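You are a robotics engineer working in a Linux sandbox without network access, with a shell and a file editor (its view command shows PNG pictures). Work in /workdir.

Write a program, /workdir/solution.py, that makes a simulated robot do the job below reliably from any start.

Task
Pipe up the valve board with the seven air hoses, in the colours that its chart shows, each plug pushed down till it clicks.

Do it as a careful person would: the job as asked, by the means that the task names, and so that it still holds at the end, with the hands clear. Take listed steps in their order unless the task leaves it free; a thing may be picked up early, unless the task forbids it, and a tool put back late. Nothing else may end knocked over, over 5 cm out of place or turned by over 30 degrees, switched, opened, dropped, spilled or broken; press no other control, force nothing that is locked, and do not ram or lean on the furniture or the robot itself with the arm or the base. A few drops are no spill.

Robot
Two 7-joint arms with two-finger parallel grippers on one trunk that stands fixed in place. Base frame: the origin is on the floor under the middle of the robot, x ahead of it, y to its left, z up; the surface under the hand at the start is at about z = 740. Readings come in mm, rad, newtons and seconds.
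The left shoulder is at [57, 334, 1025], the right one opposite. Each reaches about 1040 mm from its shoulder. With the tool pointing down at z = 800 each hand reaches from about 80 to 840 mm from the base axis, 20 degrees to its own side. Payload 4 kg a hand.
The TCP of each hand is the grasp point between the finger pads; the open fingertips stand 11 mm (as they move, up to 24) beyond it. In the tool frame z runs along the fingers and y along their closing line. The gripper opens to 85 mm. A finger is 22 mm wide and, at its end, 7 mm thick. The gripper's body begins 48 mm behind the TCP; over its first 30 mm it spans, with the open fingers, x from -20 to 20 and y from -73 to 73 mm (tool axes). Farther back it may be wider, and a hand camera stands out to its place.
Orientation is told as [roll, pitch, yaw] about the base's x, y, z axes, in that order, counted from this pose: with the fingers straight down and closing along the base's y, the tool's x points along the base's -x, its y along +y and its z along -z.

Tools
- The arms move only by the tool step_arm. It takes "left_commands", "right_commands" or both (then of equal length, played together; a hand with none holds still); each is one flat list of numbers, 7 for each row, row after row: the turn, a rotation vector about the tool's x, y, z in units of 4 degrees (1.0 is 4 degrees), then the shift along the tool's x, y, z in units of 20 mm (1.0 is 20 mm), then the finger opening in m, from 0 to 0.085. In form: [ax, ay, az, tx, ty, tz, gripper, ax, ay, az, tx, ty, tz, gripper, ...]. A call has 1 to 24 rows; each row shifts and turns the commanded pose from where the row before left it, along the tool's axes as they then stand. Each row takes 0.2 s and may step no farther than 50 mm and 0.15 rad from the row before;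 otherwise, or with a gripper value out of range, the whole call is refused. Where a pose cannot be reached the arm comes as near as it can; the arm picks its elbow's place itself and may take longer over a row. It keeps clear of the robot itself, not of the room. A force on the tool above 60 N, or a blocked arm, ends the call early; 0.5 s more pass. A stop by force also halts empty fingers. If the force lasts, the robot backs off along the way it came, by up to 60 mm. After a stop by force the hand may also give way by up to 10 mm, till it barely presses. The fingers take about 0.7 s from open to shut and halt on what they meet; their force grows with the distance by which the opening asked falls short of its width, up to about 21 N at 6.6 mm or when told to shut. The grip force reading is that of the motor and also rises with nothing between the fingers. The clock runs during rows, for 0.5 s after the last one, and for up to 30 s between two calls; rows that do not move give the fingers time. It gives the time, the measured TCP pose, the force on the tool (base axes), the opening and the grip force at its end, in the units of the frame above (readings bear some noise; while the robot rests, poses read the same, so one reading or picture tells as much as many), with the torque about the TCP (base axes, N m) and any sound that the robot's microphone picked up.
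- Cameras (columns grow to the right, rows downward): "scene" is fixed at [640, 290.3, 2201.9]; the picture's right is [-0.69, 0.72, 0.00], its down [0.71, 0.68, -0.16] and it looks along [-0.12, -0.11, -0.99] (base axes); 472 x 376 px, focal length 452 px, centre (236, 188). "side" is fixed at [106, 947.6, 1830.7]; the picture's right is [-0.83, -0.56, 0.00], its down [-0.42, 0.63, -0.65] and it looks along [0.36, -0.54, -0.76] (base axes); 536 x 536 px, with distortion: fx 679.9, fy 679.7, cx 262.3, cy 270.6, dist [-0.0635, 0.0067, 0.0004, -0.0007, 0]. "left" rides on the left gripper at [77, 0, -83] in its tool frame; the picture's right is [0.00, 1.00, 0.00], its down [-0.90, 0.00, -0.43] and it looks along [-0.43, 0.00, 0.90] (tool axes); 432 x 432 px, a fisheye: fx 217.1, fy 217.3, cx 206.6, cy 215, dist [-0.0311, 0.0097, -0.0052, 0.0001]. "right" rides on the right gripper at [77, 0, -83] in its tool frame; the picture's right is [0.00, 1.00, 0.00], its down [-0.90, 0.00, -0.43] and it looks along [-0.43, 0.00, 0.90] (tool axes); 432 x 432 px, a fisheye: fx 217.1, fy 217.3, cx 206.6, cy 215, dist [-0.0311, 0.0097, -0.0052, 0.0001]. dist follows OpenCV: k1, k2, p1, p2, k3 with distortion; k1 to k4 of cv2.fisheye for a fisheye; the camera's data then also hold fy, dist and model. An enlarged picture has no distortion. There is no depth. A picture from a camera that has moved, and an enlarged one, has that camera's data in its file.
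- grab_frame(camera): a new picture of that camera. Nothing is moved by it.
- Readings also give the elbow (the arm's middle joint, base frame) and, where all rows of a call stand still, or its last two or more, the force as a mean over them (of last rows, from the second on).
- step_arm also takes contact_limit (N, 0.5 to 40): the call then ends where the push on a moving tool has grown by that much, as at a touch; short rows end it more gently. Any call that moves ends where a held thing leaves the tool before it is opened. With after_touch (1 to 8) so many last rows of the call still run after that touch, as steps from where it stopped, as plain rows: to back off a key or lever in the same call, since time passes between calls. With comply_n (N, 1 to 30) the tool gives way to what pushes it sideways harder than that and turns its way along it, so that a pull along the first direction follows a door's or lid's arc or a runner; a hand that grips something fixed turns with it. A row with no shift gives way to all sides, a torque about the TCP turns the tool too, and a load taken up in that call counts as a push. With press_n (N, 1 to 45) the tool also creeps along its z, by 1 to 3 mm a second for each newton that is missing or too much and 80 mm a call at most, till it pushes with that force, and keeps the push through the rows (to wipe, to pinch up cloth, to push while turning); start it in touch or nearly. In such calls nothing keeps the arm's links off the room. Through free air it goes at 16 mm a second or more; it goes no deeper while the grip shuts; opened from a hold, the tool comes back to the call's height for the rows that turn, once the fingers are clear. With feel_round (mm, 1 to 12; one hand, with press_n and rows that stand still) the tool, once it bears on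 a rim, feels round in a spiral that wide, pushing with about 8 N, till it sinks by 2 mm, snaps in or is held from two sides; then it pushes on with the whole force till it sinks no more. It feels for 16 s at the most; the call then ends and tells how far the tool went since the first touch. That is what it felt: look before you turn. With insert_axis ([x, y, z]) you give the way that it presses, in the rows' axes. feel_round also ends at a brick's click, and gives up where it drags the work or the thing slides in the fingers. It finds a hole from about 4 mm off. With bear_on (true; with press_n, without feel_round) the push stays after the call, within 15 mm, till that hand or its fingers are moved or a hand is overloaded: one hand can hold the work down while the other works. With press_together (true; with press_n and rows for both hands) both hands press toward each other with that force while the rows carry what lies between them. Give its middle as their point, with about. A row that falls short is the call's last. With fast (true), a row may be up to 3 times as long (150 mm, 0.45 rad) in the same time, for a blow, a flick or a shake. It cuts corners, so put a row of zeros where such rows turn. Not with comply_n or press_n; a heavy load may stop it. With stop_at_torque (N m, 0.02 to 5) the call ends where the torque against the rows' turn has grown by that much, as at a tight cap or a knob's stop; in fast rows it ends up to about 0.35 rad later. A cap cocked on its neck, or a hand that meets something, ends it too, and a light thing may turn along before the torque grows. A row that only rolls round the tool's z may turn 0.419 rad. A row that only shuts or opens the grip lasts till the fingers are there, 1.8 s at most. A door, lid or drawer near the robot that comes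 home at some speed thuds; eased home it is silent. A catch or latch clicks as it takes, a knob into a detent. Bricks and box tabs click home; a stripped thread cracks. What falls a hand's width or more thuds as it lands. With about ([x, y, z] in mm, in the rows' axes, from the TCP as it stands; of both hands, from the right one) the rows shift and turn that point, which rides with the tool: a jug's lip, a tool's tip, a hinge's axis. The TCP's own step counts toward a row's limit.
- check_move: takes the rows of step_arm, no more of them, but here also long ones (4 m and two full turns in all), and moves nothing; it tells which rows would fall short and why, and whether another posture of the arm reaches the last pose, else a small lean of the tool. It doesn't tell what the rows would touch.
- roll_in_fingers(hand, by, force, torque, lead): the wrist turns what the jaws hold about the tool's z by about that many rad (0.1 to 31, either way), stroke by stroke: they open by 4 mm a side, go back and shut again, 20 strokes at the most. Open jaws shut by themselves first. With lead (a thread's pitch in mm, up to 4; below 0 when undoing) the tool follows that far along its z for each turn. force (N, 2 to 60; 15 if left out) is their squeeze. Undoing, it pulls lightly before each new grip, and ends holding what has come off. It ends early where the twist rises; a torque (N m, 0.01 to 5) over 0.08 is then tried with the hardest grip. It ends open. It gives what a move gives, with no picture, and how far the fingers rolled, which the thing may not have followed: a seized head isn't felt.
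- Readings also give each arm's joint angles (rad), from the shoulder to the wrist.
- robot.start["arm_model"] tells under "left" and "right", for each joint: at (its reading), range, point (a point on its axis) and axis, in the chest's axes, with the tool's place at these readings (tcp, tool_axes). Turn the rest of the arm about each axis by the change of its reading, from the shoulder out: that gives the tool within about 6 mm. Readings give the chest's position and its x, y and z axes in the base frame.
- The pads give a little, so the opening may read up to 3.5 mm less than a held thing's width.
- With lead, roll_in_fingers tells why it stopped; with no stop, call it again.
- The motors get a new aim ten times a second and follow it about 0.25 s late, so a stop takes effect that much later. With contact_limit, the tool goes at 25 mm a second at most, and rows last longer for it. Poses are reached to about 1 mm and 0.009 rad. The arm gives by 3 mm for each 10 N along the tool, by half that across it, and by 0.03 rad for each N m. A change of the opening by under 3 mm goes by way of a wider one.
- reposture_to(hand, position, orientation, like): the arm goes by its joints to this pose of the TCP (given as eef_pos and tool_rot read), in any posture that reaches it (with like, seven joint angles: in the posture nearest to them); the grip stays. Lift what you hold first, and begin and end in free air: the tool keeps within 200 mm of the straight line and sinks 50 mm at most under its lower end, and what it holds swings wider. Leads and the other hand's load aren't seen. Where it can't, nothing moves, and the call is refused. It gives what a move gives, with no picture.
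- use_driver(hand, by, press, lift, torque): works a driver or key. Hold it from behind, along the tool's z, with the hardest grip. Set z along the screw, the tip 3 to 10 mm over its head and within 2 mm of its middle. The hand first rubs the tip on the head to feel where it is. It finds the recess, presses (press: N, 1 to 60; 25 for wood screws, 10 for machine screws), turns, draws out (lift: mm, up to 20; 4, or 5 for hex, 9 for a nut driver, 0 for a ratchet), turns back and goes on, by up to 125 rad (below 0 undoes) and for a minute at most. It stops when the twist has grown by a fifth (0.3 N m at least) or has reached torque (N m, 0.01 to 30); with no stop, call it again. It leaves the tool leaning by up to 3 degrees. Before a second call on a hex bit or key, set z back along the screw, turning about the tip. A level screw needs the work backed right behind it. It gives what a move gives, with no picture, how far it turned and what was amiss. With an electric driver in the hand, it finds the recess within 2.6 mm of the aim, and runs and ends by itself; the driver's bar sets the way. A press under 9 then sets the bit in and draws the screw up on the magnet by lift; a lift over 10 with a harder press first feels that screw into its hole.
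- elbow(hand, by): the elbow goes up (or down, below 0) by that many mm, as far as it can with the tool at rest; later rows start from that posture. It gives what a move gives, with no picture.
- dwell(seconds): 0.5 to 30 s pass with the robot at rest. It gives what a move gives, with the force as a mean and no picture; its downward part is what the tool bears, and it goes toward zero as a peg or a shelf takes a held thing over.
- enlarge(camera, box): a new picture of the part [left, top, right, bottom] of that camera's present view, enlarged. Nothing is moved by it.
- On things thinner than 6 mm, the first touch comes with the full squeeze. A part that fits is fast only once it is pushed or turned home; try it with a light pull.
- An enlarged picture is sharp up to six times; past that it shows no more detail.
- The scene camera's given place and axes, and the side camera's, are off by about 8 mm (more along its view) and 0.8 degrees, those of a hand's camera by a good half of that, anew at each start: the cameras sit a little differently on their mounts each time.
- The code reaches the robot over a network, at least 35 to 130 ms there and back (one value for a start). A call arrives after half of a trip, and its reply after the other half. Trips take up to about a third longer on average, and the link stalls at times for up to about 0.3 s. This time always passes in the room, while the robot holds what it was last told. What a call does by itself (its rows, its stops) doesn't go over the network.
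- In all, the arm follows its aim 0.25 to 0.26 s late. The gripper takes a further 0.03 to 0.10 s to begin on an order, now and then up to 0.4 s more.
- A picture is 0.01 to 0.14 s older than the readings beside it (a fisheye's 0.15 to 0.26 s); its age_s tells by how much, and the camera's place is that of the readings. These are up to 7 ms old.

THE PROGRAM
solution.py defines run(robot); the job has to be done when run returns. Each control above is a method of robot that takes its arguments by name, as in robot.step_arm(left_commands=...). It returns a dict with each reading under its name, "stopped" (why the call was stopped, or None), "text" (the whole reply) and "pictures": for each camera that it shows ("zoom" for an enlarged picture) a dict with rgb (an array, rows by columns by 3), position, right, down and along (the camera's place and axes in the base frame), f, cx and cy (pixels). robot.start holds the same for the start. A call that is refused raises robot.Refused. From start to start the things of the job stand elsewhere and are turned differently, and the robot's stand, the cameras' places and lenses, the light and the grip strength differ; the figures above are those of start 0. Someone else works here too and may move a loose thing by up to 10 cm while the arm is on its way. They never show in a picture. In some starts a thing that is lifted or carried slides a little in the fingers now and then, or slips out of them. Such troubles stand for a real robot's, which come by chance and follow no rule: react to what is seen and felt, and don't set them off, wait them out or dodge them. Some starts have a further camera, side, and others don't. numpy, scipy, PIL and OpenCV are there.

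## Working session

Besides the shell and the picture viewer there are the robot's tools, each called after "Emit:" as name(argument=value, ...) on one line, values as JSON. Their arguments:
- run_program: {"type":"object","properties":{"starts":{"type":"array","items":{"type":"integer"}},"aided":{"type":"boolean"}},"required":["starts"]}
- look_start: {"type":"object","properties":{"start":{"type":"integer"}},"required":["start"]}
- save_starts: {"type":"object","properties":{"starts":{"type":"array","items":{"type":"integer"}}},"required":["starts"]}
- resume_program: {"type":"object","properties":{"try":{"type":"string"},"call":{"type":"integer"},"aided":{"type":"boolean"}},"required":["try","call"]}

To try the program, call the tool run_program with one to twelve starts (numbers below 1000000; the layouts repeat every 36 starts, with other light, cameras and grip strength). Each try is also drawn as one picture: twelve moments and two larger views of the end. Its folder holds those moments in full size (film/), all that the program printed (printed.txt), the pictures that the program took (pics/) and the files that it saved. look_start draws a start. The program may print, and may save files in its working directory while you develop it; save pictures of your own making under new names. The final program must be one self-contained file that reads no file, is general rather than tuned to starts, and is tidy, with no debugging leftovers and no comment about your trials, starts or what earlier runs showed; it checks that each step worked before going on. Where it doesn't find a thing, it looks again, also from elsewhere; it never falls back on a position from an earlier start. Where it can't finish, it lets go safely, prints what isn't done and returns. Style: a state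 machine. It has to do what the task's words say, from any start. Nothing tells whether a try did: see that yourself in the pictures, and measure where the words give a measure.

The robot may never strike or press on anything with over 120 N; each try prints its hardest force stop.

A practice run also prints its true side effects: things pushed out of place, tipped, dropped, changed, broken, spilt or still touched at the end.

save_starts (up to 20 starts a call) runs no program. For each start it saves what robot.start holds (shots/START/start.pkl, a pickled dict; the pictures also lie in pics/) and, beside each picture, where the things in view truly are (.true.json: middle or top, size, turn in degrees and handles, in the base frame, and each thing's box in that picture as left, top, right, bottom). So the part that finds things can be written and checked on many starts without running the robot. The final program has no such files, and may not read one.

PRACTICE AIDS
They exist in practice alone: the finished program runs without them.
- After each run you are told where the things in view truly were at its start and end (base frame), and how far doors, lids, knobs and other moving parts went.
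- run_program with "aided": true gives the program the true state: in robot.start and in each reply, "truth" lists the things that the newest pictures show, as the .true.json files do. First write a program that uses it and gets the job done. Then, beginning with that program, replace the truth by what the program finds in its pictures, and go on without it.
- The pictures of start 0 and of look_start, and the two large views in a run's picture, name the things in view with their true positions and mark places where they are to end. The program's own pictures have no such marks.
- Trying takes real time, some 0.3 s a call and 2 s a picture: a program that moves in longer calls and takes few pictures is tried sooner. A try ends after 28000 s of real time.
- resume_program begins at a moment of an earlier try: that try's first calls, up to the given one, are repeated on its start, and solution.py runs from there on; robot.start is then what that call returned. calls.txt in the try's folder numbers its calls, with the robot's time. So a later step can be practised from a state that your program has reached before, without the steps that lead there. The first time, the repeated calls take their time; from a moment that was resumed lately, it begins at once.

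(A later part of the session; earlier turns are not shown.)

```bash
cd /workdir; cat src/e_plan.py src/f_job.py
```

```text
def slanted_grasp(across, ahead):
    """A plug that leaves the fingertips at 30 degrees, measured from their corner away from the camera."""
    axis, normal = np.array([0.5, 0, 0.866]), np.array([0.866, 0, -0.5])
    return Plug(None, np.array([-11, 0, FINGER_END]) + across * normal + ahead * axis, axis)


# Ways to hold a plug, as its place in the tool frame.
FINGER_END = 24.0
BY_TIP = Plug(None, (12.5, 0, FINGER_END - 5.3), (-1, 0, 0))  # from above, to hand it over or to move it
BY_BODY = slanted_grasp(5.3, 16.5)  # from the table, ready to be pushed in
TAKEN_OVER = slanted_grasp(12.0, 17.5)  # from the other hand, ready to be pushed in

# The hand as balls in the tool frame: x, y, z and radius.
HAND_BALLS = np.array([(0, 14, 12, 10), (0, -14, 12, 10), (0, 20, -12, 13), (0, -20, -12, 13), (0, 30, -38, 16),
                       (0, -30, -38, 16), (0, 25, -65, 24), (0, -25, -65, 24), (0, 0, -105, 44), (77, 0, -90, 20),
                       (-45, 0, -120, 18), (0, 0, -160, 48), (60, 25, -180, 25), (60, -25, -180, 25),
                       (0, 0, -230, 48), (0, 0, -310, 62)], float)

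# What stands about, as boxes in the board's frame: the valves, the air block and cylinders, the bin, the tools, the wall.
BOXES = np.array([[(-30, -165, 700), (45, 180, 790)], [(-147, 132, 700), (-101, 178, 797)],
                  [(-225, 65, 700), (-85, 95, 799)], [(-205, -35, 700), (-85, -5, 799)],
                  [(-185, -135, 700), (-85, -105, 799)], [(115, 400, 700), (400, 700, 875)],
                  [(105, -700, 700), (400, -230, 860)], [(-900, -900, 0), (400, -605, 3000)]], float)


class Planner:
    """Chooses poses that the arms reach and that keep the hands clear of the things on the table."""

    def __init__(self, arms, board):
        self.arms = arms
        self.board = board
        self.chart_edge = {1: 60.0, -1: 60.0}

    def note_chart(self, view, side):
        """Notes how near the chart's foot comes to the hoses on one side of the board."""
        spots = level_grid((30, min(205 * side, 360 * side)), (170, max(205 * side, 360 * side)), TABLE_Z, 2.0)
        light = view.sample(likeness(view.rgb, "white"), view.project(self.board.to_base(spots))) > 0.4
        wide = cv2.morphologyEx(light.astype(np.uint8), cv2.MORPH_OPEN, np.ones((10, 10), np.uint8)) > 0
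        self.chart_edge[side] = float(np.clip(spots[wide][:, 0].min(initial=150), 50, 150))

    def room(self, q):
        """The least distance from the hand at a pose to anything but the table."""
        centres = self.board.to_board(q[:3] + HAND_BALLS[:, :3] @ tool_axes(q[3:]).T)
        outside = np.maximum(np.maximum(BOXES[:, 0] - centres[:, None], centres[:, None] - BOXES[:, 1]), 0)
        gaps = np.linalg.norm(outside, axis=2).min(axis=1)
        x, y, z = centres.T
        edge = np.where(np.abs(y) < 200, 60, np.where(y > 0, self.chart_edge[1], self.chart_edge[-1]))
        chart = np.max([0.87 * (edge - x) + 0.5 * (z - TABLE_Z), np.abs(y) - 360, z - 1010], axis=0)
        return float((np.minimum(gaps, chart) - HAND_BALLS[:, 3]).min())

    def strain(self, hand, q):
        """Zero for an easy pose, growing as the arm nears its length or the end of a wrist joint."""
        to_wrist = wrist(q) - self.arms.shoulder[hand]
        if length(to_wrist) > REACH:
            return np.inf
        wound = SIDE[hand] * (q[5] - azimuth(to_wrist))
        bend = np.arccos(np.clip((length(to_wrist) ** 2 + 314 ** 2 - 421 ** 2) / (2 * 314 * length(to_wrist)), -1, 1))
        rise = np.arcsin(to_wrist[2] / length(to_wrist)) - bend
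        forearm = heading(azimuth(to_wrist)) * np.cos(rise) + UP * np.sin(rise)
        folded = angle_between(forearm, tool_axes(q[3:])[:, 2])
        if folded > 112:
            return np.inf
        return (max(length(to_wrist) - 660, 0) + 3 * max(abs(wound - 180) - 155, 0) + 3 * max(folded - 95, 0)
                + 3 * max(20 - folded, 0))

    def grasp_pose(self, hand, plug, grasp, roll=0.0):
        """The pose in which a hand has a plug that lies about level in a grasp, with its camera on top."""
        if grasp.slant < 0:
            depth = UP * 15 * np.sin(abs(roll) * DEG)
            q = pose(plug.nose, plug.dip - 90 - grasp.slant, azimuth(plug.axis), grasp.nose + depth, roll)
        else:
            q = pose(plug.nose, 90 - plug.dip - grasp.slant, azimuth(-plug.axis), grasp.nose)
        return self.arms.unwound(hand, q)

    def best_grasp(self, hand, plug, grasp):
        """The cost and the roll of the best way to take a plug in a grasp."""
        options = []
        for roll in (0, 6, -6, 12, -12) if grasp.slant < 0 else (0,):
            q = self.grasp_pose(hand, plug, grasp, roll)
            room = self.room(q)
            cost = self.strain(hand, shifted(q, 25 * UP)) + 4 * abs(roll) + 5 * max(12 - room, 0)
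            options.append((cost if room > 0 else np.inf, roll))
        return min(options)

    def upright_pose(self, hand, held, nose, yaw):
        """The pose that puts a held plug's nose at a point, its tip straight down."""
        return self.arms.unwound(hand, pose(nose, -held.slant, yaw, held.nose))

    def best_insertion(self, hand, port, liked):
        """The cost and the yaw of the best way to push a plug into a port, near a yaw that is liked."""
        options = []
        for yaw in range(0, 360, 10):
            seated = self.upright_pose(hand, BY_BODY, self.board.port(port), yaw)
            cost = self.strain(hand, shifted(seated, 50 * UP)) + 0.5 * angle_between(heading(yaw), heading(liked))
            options.append((cost + 5 * max(10 - self.room(shifted(seated, 12 * UP)), 0), yaw))
        return min(options)

    def giving_pose(self, hand, held, nose, yaw):
        return self.arms.unwound(hand, pose(nose, -30 - held.slant, yaw, held.nose))

    def taking_pose(self, hand, plug):
        q = pose(plug.nose, plug.dip - 90 - TAKEN_OVER.slant, azimuth(plug.axis), TAKEN_OVER.nose)
        return self.arms.unwound(hand, q)

    def best_handover(self, giver, held, anchor):
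        """The giver's best pose for a handover, with slack in the hose where its other end is fast at an anchor."""
        side, options = SIDE[giver], []
        for x in range(-240, -39, 40):
            for y in range(-40, 281, 40):
                nose = self.board.to_base([x, side * y, 925])
                away = 0 if anchor is None else length((nose - anchor)[:2])
                pull = 0.1 * abs(y - 200) if anchor is None else abs(away - 150) + 3 * max(away - 190, 0)
                for yaw in (70, 90, 110):
                    give = self.giving_pose(giver, held, nose, side * yaw)
                    take = self.taking_pose(OTHER[giver], held.from_tool(give))
                    cost = (pull + 0.2 * abs(x + 140) + 0.5 * abs(yaw - 90) + 0.1 * abs(y - 200) + self.strain(giver, give)
                            + self.strain(OTHER[giver], drawn_back(take, 70)) + self.strain(OTHER[giver], take))
                    options.append((cost + 5 * max(30 - self.room(drawn_back(give, 70)), 0), give))
        return min(options, key=lambda option: option[0])[1]


def drawn_back(q, by):
    return shifted(q, -by * tool_axes(q[3:])[:, 2])


TRAVEL_Z = 960.0
CARRY_Z = 900.0


class Job:
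    """The state machine: each state is a method that returns the next one."""

    def __init__(self, robot):
        self.robot = robot
        self.arms = Arms(robot)
        self.board = self.planner = None
        self.seated = set()
        self.line = self.port = self.side = None
        self.plug = self.hand = self.grasp = self.purpose = self.held = None
        self.tries = 0

    def run(self):
        state = self.locate_board
        while state:
            self.note("state", state.__name__)
            try:
                state = state()
            except Trouble as trouble:
                self.note("TROUBLE", trouble)
                state = self.recover

    def note(self, *words):
        pass

    # Helpers

    def rest_pose(self, hand):
        q = pose(self.board.to_base([-120, SIDE[hand] * 330, TRAVEL_Z]), 0, SIDE[hand] * 90)
        return self.arms.drawn_in(hand, q)

    def travel(self, height=TRAVEL_Z, speed=230.0, **targets):
        self.arms.go(speed, **{hand: self.arms.route(hand, q, height) for hand, q in targets.items()})

    def rest(self, *hands):
        away = {hand: self.rest_pose(hand) for hand in hands if length(self.arms.aim[hand] - self.rest_pose(hand)) > 5}
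        if away:
            self.travel(**away)

    def anchor(self):
        """The port that already holds the other end of the hose in work, or None."""
        return next((self.board.port(port) for port in self.line[:2] if port in self.seated), None)

    def loose_plugs(self, hand, colour):
        """The plugs of a colour on the table at one hand's side, paired where a hose joins them."""
        self.rest(hand)
        view = self.arms.look(hand)

        def hidden(grid):
            x, y, _ = np.moveaxis(self.board.to_board(grid), 2, 0)
            on_plate = (x > PLATE[0]) & (x < PLATE[1]) & (y > PLATE[2]) & (y < PLATE[3])
            behind = x > np.where(np.abs(y) < 200, 50, self.planner.chart_edge[SIDE[hand]])
            return (on_plate & (colour != "red")) | behind | (np.abs(y) > 600) | ~view.past_fingers(grid)

        self.planner.note_chart(view, SIDE[hand])
        middle = self.board.to_base([-130, SIDE[hand] * 320, 0])[:2]
        plugs = find_plugs(view, colour, middle - 280, middle + 280, hidden=hidden)
        pair_plugs(view, plugs)
        self.note("survey", hand, colour, self.planner.chart_edge, plugs)
        return plugs

    def in_hand(self, hand, expected):
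        """Where a held plug sits in the fingers."""
        view = self.arms.look(hand, self.arms.point(hand, expected.middle)).in_tool_frame()
        fit = fit_plug([view], expected, spread=(1.5, 0.5, 1.5), lean=0.04)
        if fit.score < 0.6:
            fits = [fit_plug([view], expected.slid(by), spread=(1.5, 0.5, 1.5), lean=0.04) for by in (-10, -5, 5, 10)]
            fit = max(fits + [fit], key=lambda plug: plug.score)
        self.note("in hand", hand, expected, fit)
        return fit if fit.score > 0.45 else expected

    def check_holding(self, hand):
        if not 6 < self.arms.opening(hand) < 15:
            raise Trouble("the plug is not in the fingers")

    # States

    def locate_board(self):
        arms = self.arms
        self.board, match = find_board([View(self.robot.start["pictures"][hand], arms.measured(hand)[:3]) for hand in HANDS])
        self.planner = Planner(arms, self.board)
        for hand in HANDS:
            angles = arms.reading[hand + "_joint angles"]
            if min(angles[1], angles[3], angles[5]) < 0 or abs(angles[2]) > 2 or abs(angles[4]) > 2:
                arms.reposture(hand, np.r_[arms.aim[hand][:5], SIDE[hand] * 60])
        self.rest(*HANDS)
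        return self.calibrate

    def calibrate(self):
        arms, boards = self.arms, []
        for hand in HANDS:
            side, sightings = SIDE[hand], []
            for place, pitch, yaw in (((-170, 50, 930), 0, 170), ((-100, 0, 880), 50, 90), ((-40, 30, 920), -20, 40)):
                q = arms.drawn_in(hand, pose(self.board.to_base(np.multiply(place, (1, side, 1))), pitch, side * yaw))
                q[5] += arms.bearing(hand, q) if pitch < 0 else 0
                self.travel(height=920, **{hand: arms.drawn_in(hand, q)})
                view = arms.look(hand)
                holes = {port: find_hole(view, self.board.port(port), 15) for port in PORTS}
                sightings += [(view, port, pixel) for port, pixel in holes.items() if pixel is not None]
            board, arms.mount[hand], error = fit_board_and_mount(sightings, self.board)
            self.note("calibration", hand, len(sightings), board.origin, board.yaw, arms.mount[hand][0], error)
            boards.append(np.r_[board.origin[:2], board.yaw, board.origin[2]])
            self.rest(hand)
        self.board = self.planner.board = Board(*np.mean(boards, axis=0))
        return self.next_plug

    def next_plug(self):
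        self.line = next((line for line in CHART if not self.seated >= set(line[:2])), None)
        if self.line is None:
            return self.finish
        self.port = next(port for port in self.line[:2] if port not in self.seated)
        self.side = "left" if PORTS[self.line[0]][1] >= 0 else "right"
        self.tries = 0
        return self.find_plug

    def find_plug(self):
        self.tries += 1
        if self.tries > 5:
            return self.finish
        colour, anchor = self.line[2], self.anchor()
        for hand in (self.side, OTHER[self.side]):
            plugs = self.loose_plugs(hand, colour)
            if anchor is None:
                paired = [plug for plug in plugs if plug.mate] or plugs
                farthest = max(paired, key=lambda plug: plug.nose[0], default=None)
                plugs = [plug for plug in plugs if plug is farthest or plug is farthest.mate]
            else:
                plugs = [plug for plug in plugs if not plug.mate and length(plug.nose - anchor) < HOSE_LENGTH + 80]
            if plugs and self.choose_way(plugs):
                return self.pick
        raise Trouble("no %s plug found" % colour)

    def choose_way(self, plugs):
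        """Chooses a plug, a hand, a grasp and what the grasp is for."""
        planner, options, first = self.planner, [], self.anchor() is None
        for plug in plugs:
            rank = 15 * sum(other.nose[0] > plug.nose[0] for other in plugs)
            for hand in HANDS:
                direct, passed = (planner.best_insertion(h, self.port, 0)[0] for h in (hand, OTHER[hand]))
                by_body, by_tip = (planner.best_grasp(hand, plug, grasp) for grasp in (BY_BODY, BY_TIP))
                across = 100 * (SIDE[hand] * self.board.to_board(plug.nose)[1] < 0)
                options += [(by_body[0] + 0.2 * direct + (0 if first else 150) + rank + across, plug, hand, BY_BODY, 0, "insert"),
                            (by_tip[0] + 0.2 * passed + 100 + rank + across, plug, hand, BY_TIP, by_tip[1], "hand over"),
                            (by_tip[0] + 0.2 * direct + 300 + rank + across, plug, hand, BY_TIP, by_tip[1], "move")]
        cost, self.plug, self.hand, grasp, self.roll, self.purpose = min(options, key=lambda option: option[0])
        self.grasp = Plug(self.plug.colour, grasp.nose, grasp.axis)
        self.note("way", self.port, round(cost), self.plug, self.hand, self.roll, self.purpose)
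        return cost < np.inf

    def pick(self):
        arms, hand, plug = self.arms, self.hand, self.plug

        def grasp_pose():
            q = self.planner.grasp_pose(hand, plug, self.grasp, self.roll)
            q[5] += 360 * np.round((planned[5] - q[5]) / 360)
            return q

        planned = self.planner.grasp_pose(hand, plug, self.grasp, self.roll)
        aside = unit(np.cross(UP, plug.axis))
        aside *= np.sign(aside @ (arms.shoulder[hand] - plug.nose))
        arms.grip[hand] = 21.0 if self.grasp.slant > 0 else 18.0
        self.travel(height=CARRY_Z, **{hand: arms.drawn_in(hand, shifted(planned, 85 * UP + 65 * aside))})
        views = [arms.look(hand, plug.middle, 60)]
        near = find_plugs(views[0], plug.colour, plug.middle[:2] - 45, plug.middle[:2] + 45)
        if not near:
            raise Trouble("the plug is no longer where it lay")
        seen = min(near, key=lambda other: length(other.middle - plug.middle))
        plug = fit_plug(views, Plug(plug.colour, seen.middle + 14 * plug.axis, plug.axis) if length(seen.middle - plug.middle) < 6 else seen,
                        spread=(20, 20, 5), lean=0.03)
        self.note("first look", seen, plug)
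        arms.go(**{hand: [shifted(grasp_pose(), 60 * UP), shifted(grasp_pose(), 30 * UP)]})
        views.append(arms.look(hand, plug.middle, 50))
        plug = fit_plug(views, plug, lean=0.1)
        self.note("second look", plug)
        if plug.score < 0.45:
            raise Trouble("the two looks at the plug disagree")
        if abs(plug.dip) < 4 and plug.middle[2] < LYING_Z + 2:
            level = unit(plug.axis * [1, 1, 0])
            plug = Plug(plug.colour, np.r_[plug.middle[:2], LYING_Z] + level * BODY_LENGTH / 2, level)
        arms.go(100, **{hand: shifted(grasp_pose(), 14 * UP)})
        arms.settle(hand, shifted(grasp_pose(), 14 * UP))
        arms.move(options={"contact_limit": 6}, **{hand: grasp_pose()})
        self.note("down", grasp_pose(), arms.measured(hand) - grasp_pose(), arms.force(hand), arms.reading["stopped"])
        arms.set_grip(hand, 0)
        self.check_holding(hand)
        self.held = plug.to_tool(arms.measured(hand))
        self.held = Plug(plug.colour, self.held.nose * [1, 0, 1], self.held.axis * [1, 0, 1])
        arms.go(120, **{hand: arms.drawn_in(hand, shifted(arms.aim[hand], 50 * UP))})
        self.check_holding(hand)
        self.held = self.in_hand(hand, self.held)
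        return {"insert": self.insert, "hand over": self.hand_over, "move": self.move_nearer}[self.purpose]

    def move_nearer(self):
        arms, hand, planner = self.arms, self.hand, self.planner
        now = self.held.from_tool(arms.aim[hand])
        options = []
        for back in (0, 30, 60, 90):
            for yaw in range(0, 360, 15):
                laid = Plug(now.colour, np.r_[now.nose[0] - back, now.nose[1], LYING_Z + 1], heading(yaw))
                cost = planner.best_grasp(hand, laid, BY_BODY)[0] + planner.best_grasp(hand, laid, self.held)[0]
                options.append((2 * cost + 0.5 * back + 0.5 * angle_between(laid.axis, now.axis), laid))
        laid = min(options, key=lambda option: option[0])[1]
        self.note("lay down", laid)
        q = planner.grasp_pose(hand, laid, self.held)
        arms.go(120, **{hand: [shifted(q, 40 * UP), shifted(q, 12 * UP)]})
        arms.move(options={"contact_limit": 4}, **{hand: q})
        arms.set_grip(hand, 18)
        self.held = None
        arms.go(**{hand: shifted(arms.aim[hand], 50 * UP)})
        return self.find_plug

    def hand_over(self):
        arms, planner, giver, taker = self.arms, self.planner, self.hand, OTHER[self.hand]
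        give = planner.best_handover(giver, self.held, self.anchor())
        arms.grip[taker] = 28.0
        ready = drawn_back(planner.taking_pose(taker, self.held.from_tool(give)), 60)
        self.travel(**{taker: drawn_back(ready, 90)})
        self.travel(height=CARRY_Z, speed=160, **{giver: give})
        self.check_holding(giver)
        arms.go(**{taker: ready})
        self.held = self.in_hand(giver, self.held)
        plug = self.held.from_tool(arms.measured(giver))
        view = arms.look(taker, plug.middle)
        self.note("taker sees", plug, fit_plug([view], plug, spread=(2, 2, 2), lean=0.03))
        take = planner.taking_pose(taker, plug)
        arms.go(90, **{taker: take})
        arms.settle(taker, take)
        arms.set_grip(taker, 0)
        self.note("taken", arms.opening(taker), arms.force(taker), arms.force(giver))
        self.check_holding(taker)
        self.held = plug.to_tool(arms.measured(taker))
        self.held = Plug(plug.colour, self.held.nose * [1, 0, 1], self.held.axis * [1, 0, 1])
        self.hand = taker
        arms.set_grip(giver, 20)
        arms.go(**{giver: [drawn_back(arms.aim[giver], 70)]})
        self.rest(giver)
        self.check_holding(taker)
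        return self.insert

    def insert(self):
        arms, planner, hand, port = self.arms, self.planner, self.hand, self.board.port(self.port)
        liked = 0 if self.purpose == "insert" else -90 * SIDE[hand]
        yaw = planner.best_insertion(hand, self.port, liked)[1]

        def over(height):
            return planner.upright_pose(hand, self.held, port + height * UP, yaw)

        self.travel(height=CARRY_Z, speed=160, **{hand: over(45)})
        self.check_holding(hand)
        self.held = self.in_hand(hand, self.held)
        for attempt in range(2):
            arms.go(100, **{hand: over(TIP_LENGTH + 7)})
            arms.settle(hand, over(TIP_LENGTH + 7))
            self.note("over port", self.port, yaw, arms.force(hand))
            arms.move(options={"contact_limit": 16}, **{hand: over(-16)})
            depth = self.held.from_tool(arms.measured(hand)).nose - port
            self.note("pushed", depth, arms.heard, arms.force(hand))
            if "snap" in arms.heard or "click" in arms.heard:
                return self.release
            arms.look(hand, port)
            arms.go(60, **{hand: over(30)})
            self.held = self.in_hand(hand, self.held)
        raise Trouble("the plug did not click into " + self.port)

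    def release(self):
        arms, hand = self.arms, self.hand
        self.seated.add(self.port)
        self.held = None
        arms.set_grip(hand, 22)
        back = drawn_back(arms.aim[hand], 50)
        arms.go(120, **{hand: back})
        self.note("backed off", arms.force(hand))
        arms.grip[hand] = 40
        self.rest(hand)
        return self.next_plug

    def recover(self):
        arms = self.arms
        for hand in HANDS:
            if arms.grip[hand] == 0 and arms.opening(hand) > 5:
                return self.finish
            arms.set_grip(hand, 25)
        for hand in HANDS:
            try:
                self.rest(hand)
            except Trouble:
                arms.reposture(hand, self.rest_pose(hand))
        return self.find_plug

    def finish(self):
        missing = [port for line in CHART for port in line[:2] if port not in self.seated]
        print("Not plugged in: " + ", ".join(missing) if missing else "All seven hoses are plugged in.")
        return None


def run(robot):
    Job(robot).run()
```

```bash
cd /workdir; cat dev/hooks.py dev/lib.py dev/show.py dev/fake.py; cat runs/014_start13/notes.txt | head -100
```

```text
import pickle as _pk, time as _tm, traceback as _tb
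np.set_printoptions(linewidth=200,suppress=True,precision=1)
class Logged:
    def __init__(s,robot):
        s._r=robot; s.start=robot.start; s.Refused=robot.Refused; s.log=[('start',{},robot.start)]; s.t0=_tm.time(); s.f=open('notes.txt','w'); s.clock=0; s.truth=None; s.npic=0
    def __getattr__(s,name):
        def f(**k):
            r=getattr(s._r,name)(**k); s.log.append((name,k,r)); s.clock=r.get('clock',s.clock); s.truth=r.get('truth',s.truth)
            for l in r['text'].split('\n'):
                if 'heard' in l or 'out of reach' in l or 'first touch' in l: s.write('   >>',l[:260])
            if r['stopped'] and 'as much as was asked' not in r['stopped']: s.write('   STOP',r['stopped'][:200])
            for h in HANDS:
                if h+'_wrist_force' in r and length(r[h+'_wrist_force'])>6: s.write('   force',h,r[h+'_wrist_force'])
            return r
        return f
    def write(s,*w): print('%3d %5.1f %4.0f'%(len(s.log)-1,s.clock,_tm.time()-s.t0),*w,file=s.f,flush=True)
    def save(s): _pk.dump(s.log,open('log.pkl','wb'))
Plug.__repr__=lambda p:'<%s %s az%.0f dip%.0f sl%.0f s%.2f%s>'%(p.colour,p.nose,azimuth(p.axis),p.dip,p.slant,p.score,' M' if p.mate else '') if length(p.nose)<100 else '<%s %s az%.0f dip%.0f s%.2f%s>'%(p.colour,p.nose,azimuth(p.axis),p.dip,p.score,' M' if p.mate else '')
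def _note(self,*w):
    R=self.robot; R.write(*[round(x,2) if isinstance(x,float) else x for x in w])
    if w[0] in('in hand','second look','taker sees') and R.truth:
        p=w[-1]; h=w[1] if w[0]=='in hand' else None
        if h: p=p.from_tool(self.arms.measured(h))
        T=[t for t in R.truth if t['name']==p.colour+' hose plug']
        if T:
            t=min(T,key=lambda t:length(t['centre']-p.at(-11.5))); R.write('      truth-est',t['centre']-p.at(-11.5),'tilt',t['tilt'],'est',round(90-p.dip))
    if w[0]=='state': R.states.append((len(R.log)-1,w[1],_pk.dumps(_enc(self))))
Job.note=_note
def _enc(o):
    if isinstance(o,(Job,Arms,Planner,Board,Plug)):
        return {'__c':type(o).__name__,'d':{k:_enc(v) for k,v in o.__dict__.items() if k not in('robot','mate','reading','lens') and not callable(v) and not (isinstance(o,Planner) and k in('arms','board'))}}
    if isinstance(o,dict): return {k:_enc(v) for k,v in o.items()}
    if isinstance(o,(list,tuple)): return type(o)(_enc(v) for v in o)
    return o
def _dec(o):
    if isinstance(o,dict) and '__c' in o:
        x=object.__new__(globals()[o['__c']]); x.mate=None; x.__dict__.update({k:_dec(v) for k,v in o['d'].items()}); return x
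    if isinstance(o,dict): return {k:_dec(v) for k,v in o.items()}
    if isinstance(o,(list,tuple)): return type(o)(_dec(v) for v in o)
    return o
RESUME=None
#RESUME
def run(robot):
    robot=Logged(robot); robot.states=[]
    try:
        if RESUME:
            import base64
            name,blob,start=_pk.loads(base64.b64decode(RESUME)); real=robot.start; robot.start=start; job=Job(robot)
            old=_dec(_pk.loads(blob)); job.arms.__dict__.update(old.arms.__dict__); old.arms=job.arms
            job.planner=Planner(job.arms,old.board); job.planner.__dict__.update(old.planner.__dict__); old.planner=job.planner
            job.__dict__.update(old.__dict__); job.arms.reading=real if 'left_eef_pos' in real else robot.dwell(seconds=0.5)
            job.locate_board=getattr(job,name); job.run()
        else: Job(robot).run()
    except Exception: robot.write(_tb.format_exc()); print('CRASH',_tb.format_exc()[-300:])
    finally: robot.save(); _pk.dump(robot.states,open('states.pkl','wb'))
import glob,pickle,json,time
_src=''.join(open(f).read() for f in sorted(glob.glob('/workdir/src/[a-y]_*.py')))
open('/tmp/lib_all.py','w').write(_src)
exec(compile(_src,'/tmp/lib_all.py','exec'),globals())
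def shot(i): return pickle.load(open('/workdir/shots/%d/start.pkl'%i,'rb'))
def tile(ims,n,name='/workdir/v/m.png'):
    ims=list(ims)
    while len(ims)%n: ims.append(np.zeros_like(ims[0]))
    cv2.imwrite(name,np.vstack([np.hstack(ims[i:i+n]) for i in range(0,len(ims),n)])[...,::-1])
np.set_printoptions(linewidth=200,suppress=True,precision=2)
def views_of(path):
    log=pickle.load(open(path,'rb')); out=[]; last=log[0][2]
    for n,k,r in log:
        if 'left_eef_pos' in r: last=r
        if n in('grab_frame','enlarge') and k['camera'] in HANDS:
            v=View(list(r['pictures'].values())[0],last[k['camera']+'_eef_pos']); v.hand=k['camera']; v.truth=r.get('truth'); v.reading=last; out.append(v)
    return out
def draw(v,plugs,scale=1,im=None):
    im=cv2.resize(v.rgb,None,fx=scale,fy=scale,interpolation=cv2.INTER_CUBIC) if im is None else im
    for p in plugs:
        for u in v.project(body_outline(p,v.position)[0])*scale: cv2.circle(im,(int(u[0]),int(u[1])),1 if scale*v.f>500 else 0,(0,255,0),-1)
        u=v.project(p.at(12))*scale; cv2.circle(im,(int(u[0]),int(u[1])),2,(255,255,0),-1)
    return im
# show.py run n1 n2 ... : pictures taken at those call numbers
import sys,pickle,cv2,numpy as np
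log=pickle.load(open('/workdir/runs/%s/log.pkl'%sys.argv[1],'rb')); ims=[]
for n in map(int,sys.argv[2:]):
    im=cv2.resize(list(log[n][2]['pictures'].values())[0]['rgb'],(320,320),interpolation=cv2.INTER_AREA).copy(); cv2.putText(im,str(n),(4,16),0,0.6,(255,255,0),2); ims.append(im)
c=min(5,len(ims))
while len(ims)%c: ims.append(np.zeros_like(ims[0]))
cv2.imwrite('/workdir/v/m.png',np.vstack([np.hstack(ims[i:i+c]) for i in range(0,len(ims),c)])[...,::-1])
# dry run of planning on saved survey pictures
from lib import *
Plug.__repr__=lambda p:'<%s %s az%.0f>'%(p.colour,p.nose.round(),azimuth(p.axis))
class R: pass
B=pickle.load(open('boards.pkl','rb'))
for st in (3,7,13,25,26):
    V=views_of('../runs/012_start%d/log.pkl'%st); r=R(); r.start=shot(st); j=Job(r); j.board=Board(*B[st]); j.planner=Planner(j.arms,j.board)
    j.rest=lambda *a:None; j.arms.look=lambda h:(V[4] if st!=26 else V[0]) if h=='left' else V[10]
    j.note=lambda *w:print('  ',*w[1:]) if w[0]=='way' else None
    print(st,j.arms.aim['left'][5],j.arms.aim['right'][5])
    for line in CHART:
        j.next_plug(); t=time.time(); j.find_plug(); j.seated|=set(line[:2])
    t=time.time(); print(j.planner.chart_edge,j.planner.best_handover('left',BY_TIP,j.board.port('P')),j.planner.best_handover('right',BY_TIP,j.board.port('2B')),time.time()-t)
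  0   0.0    0 state locate_board
  1   3.8    2 state calibrate
  7  15.8   10 calibration left 30 [654.4  60.4  -1.1] 0.03 [ 75.1  -1.9 -77.2] 0.92
 14  31.6   19 calibration right 32 [653.8  60.1  -1.5] -0.2 [ 73.3   1.5 -81.6] 0.74
 15  36.0   21 state next_plug
 15  36.0   21 state find_plug
 17  36.8   23 survey left blue {1: 150.0, -1: 60.0} [<blue [672.3 304.8 746.5] az-70 dip0 s0.79 M>, <blue [708.3 309.3 746.5] az-70 dip0 s0.77 M>, <blue [541.6 326.4 746.5] az-90 dip0 s0.77 M>, <blue [501.1 327.9 746.5] az-90 dip0 s0.76 M>]
 17  36.8   24 way 2A 0 <blue [708.3 309.3 746.5] az-70 dip0 s0.77 M> left 0 insert
 17  36.8   24 state pick
 19  40.8   26 first look <blue [700.3 331.1 746.5] az110 dip-0 s0.53> <blue [710.1 302.  747.7] az-69 dip0 s0.50>
 21  42.4   28 second look <blue [710.3 301.9 747.1] az-69 dip1 s0.42>
 21  42.4   28       truth-est [-3.2  7.4 -1.2] tilt 90 est 89
 21  42.4   28 TROUBLE the two looks at the plug disagree
 21  42.4   28 state recover
 25  49.0   31 state find_plug
 26  49.0   32 survey left blue {1: 150.0, -1: 60.0} [<blue [672.3 304.8 746.5] az-70 dip0 s0.72 M>, <blue [708.3 309.3 746.5] az-70 dip0 s0.68 M>, <blue [540.1 324.9 746.5] az-90 dip0 s0.66 M>, <blue [501.1 329.4 746.5] az-90 dip0 s0.65 M>]
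 26  49.0   32 way 2A 0 <blue [708.3 309.3 746.5] az-70 dip0 s0.68 M> left 0 insert
 26  49.0   32 state pick
 28  52.9   34 first look <blue [700.3 331.1 746.5] az110 dip-0 s0.58> <blue [709.7 302.3 749.1] az-69 dip0 s0.50>
 30  54.5   36 second look <blue [709.8 302.3 748.7] az-69 dip0 s0.43>
 30  54.5   36       truth-est [-2.7  7.  -2.8] tilt 90 est 90
 30  54.5   36 TROUBLE the two looks at the plug disagree
 30  54.5   36 state recover
 33  59.8   39 state find_plug
 34  59.8   41 survey left blue {1: 150.0, -1: 60.0} [<blue [708.3 310.8 746.5] az-70 dip0 s0.72 M>, <blue [672.3 304.8 746.5] az-70 dip0 s0.71 M>, <blue [540.1 326.4 746.5] az-90 dip0 s0.68 M>, <blue [501.1 330.9 746.5] az-90 dip0 s0.64 M>]
 34  59.8   41 way 2A 0 <blue [708.3 310.8 746.5] az-70 dip0 s0.72 M> left 0 insert
 34  59.8   41 state pick
 36  63.7   43 first look <blue [700.3 331.1 746.5] az110 dip-0 s0.53> <blue [696.5 331.8 754.6] az119 dip-26 s0.60>
 37  66.2   45    >> left hand out of reach, approached as far as the arm can: row 6 (row 6: joint 6 at its end (1 is at the shoulder); short by 2.0 mm and 0.052 rad)
 37  66.2   45 TROUBLE a hand was stopped on its way: out of reach
 37  66.2   45 state recover
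 40  71.3   47 state find_plug
 41  71.3   49 survey left blue {1: 150.0, -1: 60.0} [<blue [708.3 309.3 746.5] az-70 dip0 s0.76 M>, <blue [672.3 304.8 746.5] az-70 dip0 s0.74 M>, <blue [540.1 326.4 746.5] az-90 dip0 s0.73 M>, <blue [501.1 330.9 746.5] az-90 dip0 s0.67 M>]
 41  71.3   49 way 2A 0 <blue [708.3 309.3 746.5] az-70 dip0 s0.76 M> left 0 insert
 41  71.3   49 state pick
 43  75.2   52 first look <blue [700.3 331.1 746.5] az110 dip-0 s0.50> <blue [709.6 302.9 747.7] az-69 dip-0 s0.49>
 45  76.8   54 second look <blue [709.6 302.8 747.8] az-69 dip-0 s0.42>
 45  76.8   54       truth-est [-2.6  6.4 -1.8] tilt 90 est 90
 45  76.8   54 TROUBLE the two looks at the plug disagree
 45  76.8   54 state recover
 48  82.1   57 state find_plug
 49  82.1   59 survey left blue {1: 150.0, -1: 60.0} [<blue [672.3 304.8 746.5] az-70 dip0 s0.71 M>, <blue [708.3 310.8 746.5] az-70 dip0 s0.71 M>, <blue [540.1 324.9 746.5] az-90 dip0 s0.67 M>, <blue [501.1 330.9 746.5] az-90 dip0 s0.66 M>]
 49  82.1   59 way 2A 0 <blue [708.3 310.8 746.5] az-70 dip0 s0.71 M> left 0 insert
 49  82.1   59 state pick
 51  86.1   63 first look <blue [698.8 332.6 746.5] az110 dip-0 s0.60> <blue [708.2 309.7 742.5] az-62 dip23 s0.65>
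 53  88.0   65 second look <blue [707.7 308.9 745.5] az-70 dip-1 s0.65>
 53  88.0   65       truth-est [-0.7  0.3  0.8] tilt 90 est 91
 57  92.8   68 down [696.7 338.7 762.7   0.   60.  110.1] [-0.8  0.1 -0.8  0.2 -0.   0.5] [-0.4  0.4  0.7] None
 60  95.5   73 in hand left <blue [ 2.8 -0.  35.4] az0 dip-60 sl30 s0.00> <blue [ 1.3  0.8 39.8] az-1 dip-48 sl42 s0.70>
 60  95.5   73       truth-est [-0.2  3.7  5.8] tilt 90 est 101
 60  95.5   73 state insert
 63 102.2   88 in hand left <blue [ 1.3  0.8 39.8] az-1 dip-48 sl42 s0.70> <blue [ 2.1  1.1 36.8] az1 dip-56 sl34 s0.57>
 63 102.2   88       truth-est [-2.4 -0.6  0.4] tilt 11 est 7
 65 104.3   91 over port 2A 0 [0.4 0.  0.1]
 66 106.5   96    >> heard: snap
 66 106.5   96 pushed [ 2.4  0.8 -0.7] heard: snap [2.4 0.9 0.6]
 66 106.5   96 state release
 68 108.9   98 backed off [-0.6 -1.  -0.2]
 69 113.0  101 state next_plug
 69 113.0  101 state find_plug
 70 113.0  103 survey left blue {1: 150.0, -1: 60.0} [<blue [656.8 289.4 746.5] az140 dip-0 s0.78>, <blue [541.6 327.9 746.5] az-90 dip0 s0.72 M>, <blue [501.1 329.4 746.5] az-90 dip0 s0.70 M>]
 70 113.0  103 way RAM OUT 100 <blue [656.8 289.4 746.5] az140 dip-0 s0.78> left 0 hand over
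 70 113.0  103 state pick
 72 116.5  106 first look <blue [652.3 293.9 746.5] az140 dip-0 s1.00> <blue [653.4 291.5 745.5] az138 dip14 s0.96>
 74 118.1  108 second look <blue [653.4 290.4 747.3] az138 dip16 s0.96>
 74 118.1  108       truth-est [ 0.4  0.  -1.4] tilt 75 est 74
 77 121.4  110 down [640.8 301.9 762.    0.   15.6 137.6] [-0.1  1.1  4.2  0.  -0.3 -0.1] [0.3 0.  1.4] stopped in row 1 (left hand): the force on the tool changed by as much as was asked; the commanded pose now lies on the row's line, as far along as the tool got
 78 122.8  112 TROUBLE the plug is not in the fingers
 78 122.8  112 state recover
 81 128.3  117 state find_plug
 82 128.3  119 survey left blue {1: 150.0, -1: 60.0} [<blue [540.1 324.9 746.5] az-90 dip0 s0.74 M>, <blue [658.3 290.9 746.5] az140 dip-0 s0.73>, <blue [501.1 330.9 746.5] az-90 dip0 s0.64 M>]
 82 128.3  119 way RAM OUT 100 <blue [658.3 290.9 746.5] az140 dip-0 s0.73> left 0 hand over
 82 128.3  119 state pick
 84 131.7  122 first look <blue [655.3 295.4 746.5] az140 dip-0 s1.00> <blue [657.2 293.7 746. ] az133 dip13 s0.96>
 86 133.3  124 second look <blue [657.3 292.4 748.2] az133 dip15 s0.96>
 86 133.3  124       truth-est [ 0.2  0.8 -2.2] tilt 76 est 75
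 90 137.4  128 down [645.7 304.8 762.8   0.   15.5 132.9] [ 0.4  0.6  3.4  0.2 -0.4  0.1] [0.4 0.2 1.2] stopped in row 1 (left hand): the force on the tool changed by as much as was asked; the commanded pose now lies on the row's line, as far along as the tool got
 91 138.4  129    force left [-1.5, 2.5, 5.3]
 91 138.4  129 TROUBLE the plug is not in the fingers
 91 138.4  129 state recover
 94 143.8  134 state find_plug
 95 143.8  136 survey left blue {1: 150.0, -1: 60.0} [<blue [663.1 295.7 746.5] az130 dip-0 s0.80>, <blue [540.1 324.9 746.5] az-90 dip0 s0.72 M>, <blue [501.1 330.9 746.5] az-90 dip0 s0.69 M>]
 95 143.8  136 way RAM OUT 100 <blue [663.1 295.7 746.5] az130 dip-0 s0.80> left 0 hand over
 95 143.8  136 state pick
 97 146.9  139 first look <blue [660.1 298.7 746.5] az130 dip-0 s0.81> <blue [660.6 295.8 745.4] az129 dip14 s0.95>
 99 148.6  140 second look <blue [660.7 294.6 747.2] az129 dip15 s0.95>
 99 148.6  140       truth-est [ 0.4  0.1 -1.2] tilt 76 est 75
103 152.7  143 down [650.1 307.8 762.    0.   15.1 128.6] [-0.7 -0.5  4.2  0.  -0.4  0.3] [ 0.5  0.4 -0.1] stopped in row 1 (left hand): the force on the tool changed by as much as was asked; the commanded pose now lies on the row's line, as far along as the tool got
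104 153.9  145 TROUBLE the plug is not in the fingers
104 153.9  145 state recover
107 158.9  150 state find_plug
108 158.9  151 survey left blue {1: 150.0, -1: 60.0} [<blue [664.6 295.7 746.5] az130 dip-0 s0.72>, <blue [540.1 324.9 746.5] az-90 dip0 s0.69 M>, <blue [499.6 327.9 746.5] az-90 dip0 s0.60 M>]
108 158.9  151 way RAM OUT 100 <blue [664.6 295.7 746.5] az130 dip-0 s0.72> left 0 hand over
108 158.9  151 state pick
110 162.1  154 first look <blue [661.6 298.7 746.5] az130 dip-0 s0.92> <blue [662.4 296.5 746.1] az128 dip14 s0.96>
112 163.9  156 second look <blue [662.5 295.3 747.9] az127 dip15 s0.96>
112 163.9  156       truth-est [-0.2  0.5 -1.9] tilt 75 est 75
116 168.1  158 down [652.2 308.9 762.6   0.   15.5 127.3] [ 0.8  0.   3.6  0.  -0.1  0.1] [ 0.3 -0.5 -0.1] stopped in row 1 (left hand): the force on the tool changed by as much as was asked; the commanded pose now lies on the row's line, as far along as the tool got
117 169.3  160 TROUBLE the plug is not in the fingers
117 169.3  160 state recover
```

```bash
cd /workdir; sed -n 100,200p runs/014_start13/notes.txt | cut -c1-220; ls runs; ls runs/014_start13 runs/014_start13/film
```

```text
117 169.3  160 state recover
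120 174.7  164 state find_plug
121 174.7  165 survey left blue {1: 150.0, -1: 60.0} [<blue [666.1 295.7 746.5] az130 dip-0 s0.78>, <blue [540.1 324.9 746.5] az-90 dip0 s0.71 M>, <blue [501.1 330.9 746.5] az-90 dip0 s0.63 M>]
121 174.7  165 way RAM OUT 100 <blue [666.1 295.7 746.5] az130 dip-0 s0.78> left 0 hand over
121 174.7  165 state pick
123 177.8  167 first look <blue [663.1 300.2 746.5] az130 dip-0 s0.89> <blue [665.1 297.2 746. ] az125 dip14 s0.95>
125 179.5  169 second look <blue [665.1 295.1 749.3] az125 dip17 s0.94>
125 179.5  169       truth-est [ 0.6  1.  -3.7] tilt 75 est 73
129 183.3  171 down [655.1 309.4 763.4   0.   17.2 124.8] [ 0.7  0.6  2.9  0.4  0.3 -0.2] [-1.3 -0.2  4.8] None
132 185.7  175 in hand left <blue [11.7  0.  21.5] az180 dip0 sl-90 s0.00> <blue [ 9.6  0.4 24.6] az-179 dip4 sl-94 s1.00>
132 185.7  175       truth-est [ 0.5 -0.   0.5] tilt 75 est 77
132 185.7  175 state hand_over
137 196.7  188 in hand left <blue [ 9.6  0.4 24.6] az-179 dip4 sl-94 s1.00> <blue [ 9.1  0.4 25.4] az-180 dip6 sl-96 s0.97>
137 196.7  188       truth-est [1.  1.3 1.7] tilt 28 est 32
138 196.7  189 taker sees <blue [534.  142.7 925.5] az89 dip58 s0.97> <blue [534.7 145.7 927. ] az90 dip63 s0.97>
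138 196.7  189       truth-est [-0.7 -2.5 -0.3] tilt 28 est 27
142 201.5  196 taken 12.9 [ 0.1 -1.1  0.3] [0.  0.  0.2]
145 206.1  203 state insert
147 208.0  207 in hand right <blue [ 8.6  0.  33.6] az-0 dip-60 sl30 s0.00> <blue [ 5.8  0.5 35.9] az4 dip-51 sl39 s0.56>
147 208.0  207       truth-est [-0.1 -3.1  2.2] tilt 3 est 9
150 211.0  212 over port RAM OUT 90 [0.1 0.1 0. ]
151 213.0  215 pushed [-0.7  1.5  2.5]  [0.8 2.3 0.8]
154 214.6  218 in hand right <blue [ 5.8  0.5 35.9] az4 dip-51 sl39 s0.56> <blue [ 5.4  0.5 37. ] az6 dip-47 sl43 s0.64>
154 214.6  218       truth-est [-0.8 -5.3  2.4] tilt 6 est 6
157 217.3  222 over port RAM OUT 90 [ 0.2 -0.4  0.4]
158 219.3  225 pushed [-0.7  1.7  4.3]  [ 0.3  1.4 -0.1]
161 220.8  228 in hand right <blue [ 5.4  0.5 37. ] az6 dip-47 sl43 s0.64> <blue [ 5.5  0.3 37.7] az-0 dip-43 sl47 s0.62>
161 220.8  228       truth-est [-0.1 -6.9  2.1] tilt 9 est 4
161 220.8  228 TROUBLE the plug did not click into RAM OUT
161 220.8  228 state recover
162 222.2  229 state finish
003_start0
004_start0
005_start0
006_start0
007_start0
008_start0
009_start0
010_start0
011_start0
012_start1
012_start13
012_start25
012_start26
012_start3
012_start7
013_start0
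013_start13
013_start25
014_start13
runs/014_start13:
calls.txt
film
film.png
log.pkl
notes.txt
pics
printed.txt
solution.py
states.pkl

runs/014_start13/film:
00_0s.png
01_23s.png
02_37s.png
03_55s.png
04_71s.png
05_88s.png
06_101s.png
07_120s.png
08_144s.png
09_171s.png
10_191s.png
11_222s.png
```

View /workdir/start0/pics/000_side.png

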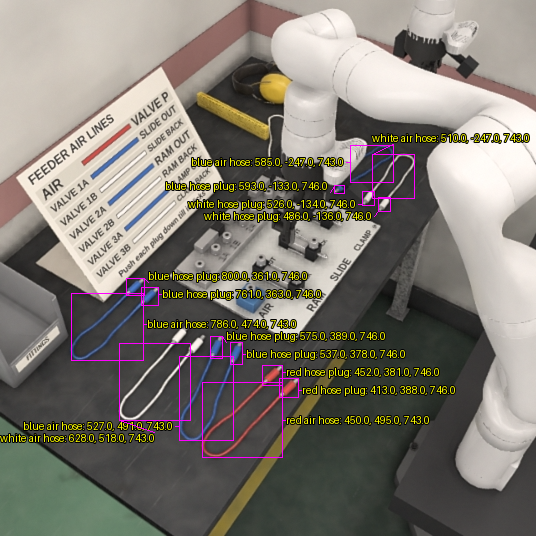

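```bash
cd /workdir/dev; python3 show.py 014_start13 21 53 60 63 74 138 147 152 154 161
```

```text
(no output)
```

View /workdir/v/m.png

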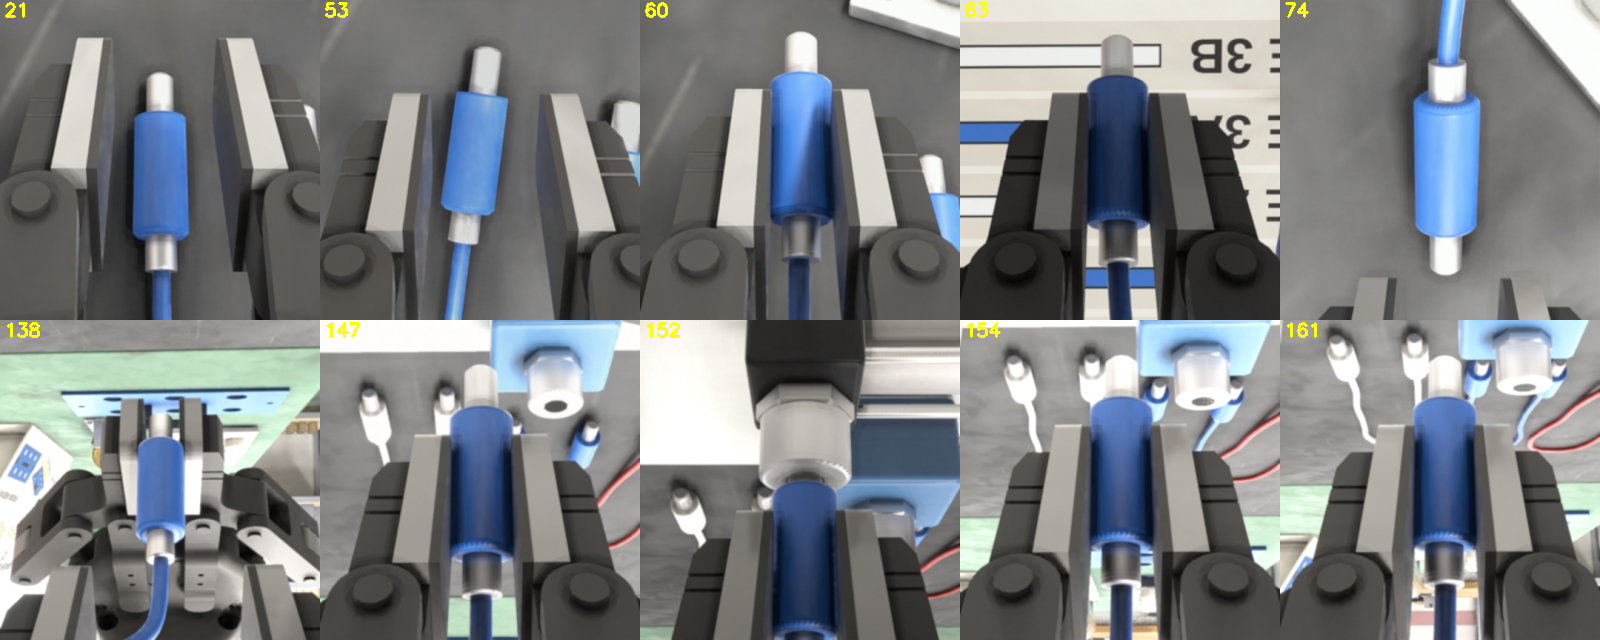

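```bash
cd /workdir/dev; python3 -c "
import pickle
L=pickle.load(open('../runs/014_start13/log.pkl','rb'))
for i in (57,58,59,60):
    n,k,r=L[i]; print(n,list(r['pictures']),len(r.get('truth',[])))
print(L[59][2]['text'])
for t in L[60][2]['truth'][:4]: print(t)
print([t['name'] for t in L[0][2]['truth']])
"
```

```text
step_arm [] 16
step_arm [] 16
step_arm [] 16
enlarge ['zoom'] 16
clock: 95.5
left_eef_pos: [695.8, 338.9, 812.3]
left_tool_rot: [0.002, 1.045, 1.929]
left_wrist_force: [-0.1, -0.1, -0.2]
left_wrist_torque: [-0.01, 0.0, 0.01]
left_opening: 12.7
left_gripper_force: 28.7
left_joint angles: [-0.902, 1.496, -1.187, 1.201, 0.199, 0.894, 1.581]
left_elbow: [311.9, 663.8, 1060.7]
right_eef_pos: [533.9, -269.5, 958.4]
right_tool_rot: [0.0, 0.002, -1.567]
right_wrist_force: [-0.1, 0.6, -0.4]
right_wrist_torque: [0.01, 0.02, -0.04]
right_opening: 25.4
right_gripper_force: 0.0
right_joint angles: [-0.058, 0.494, -0.278, 1.52, 0.141, 1.147, 1.326]
right_elbow: [259.2, -346.0, 1395.1]
left joints allow a turn about the tool's z of: [1.92, -5.411]
chest position: [-0.1, 0.1, 1024.7]
chest axes: [[1.0, 0.0, 0.0], [0.0, 1.0, 0.0], [0.0, 0.0, 1.0]]
{'name': 'red air hose', 'centre': [461.0, 444.0, 743.0], 'corners': [[425.0, 360.0, 746.0], [464.0, 352.0, 746.0], [490.0, 512.0, 742.0], [459.0, 517.0, 742.0]], 'top_z': 746.0}
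{'name': 'red hose plug', 'centre': [420.0, 338.0, 746.0], 'size': [13.0, 13.0, 47.0], 'yaw': 169.0, 'tilt': 90, 'foot_top_z': [740.0, 753.0]}
{'name': 'red hose plug', 'centre': [460.0, 330.0, 746.0], 'size': [13.0, 13.0, 47.0], 'yaw': -10.0, 'tilt': 90, 'foot_top_z': [740.0, 753.0]}
{'name': 'blue air hose', 'centre': [527.0, 450.0, 743.0], 'corners': [[502.0, 362.0, 746.0], [541.0, 360.0, 746.0], [547.0, 521.0, 742.0], [519.0, 527.0, 742.0]], 'top_z': 746.0}
['red air hose', 'red hose plug', 'red hose plug', 'blue air hose', 'blue hose plug', 'blue hose plug', 'blue air hose', 'blue hose plug', 'blue hose plug', 'blue air hose', 'blue hose plug', 'blue hose plug', 'white air hose', 'white hose plug', 'white hose plug', 'white air hose']
```

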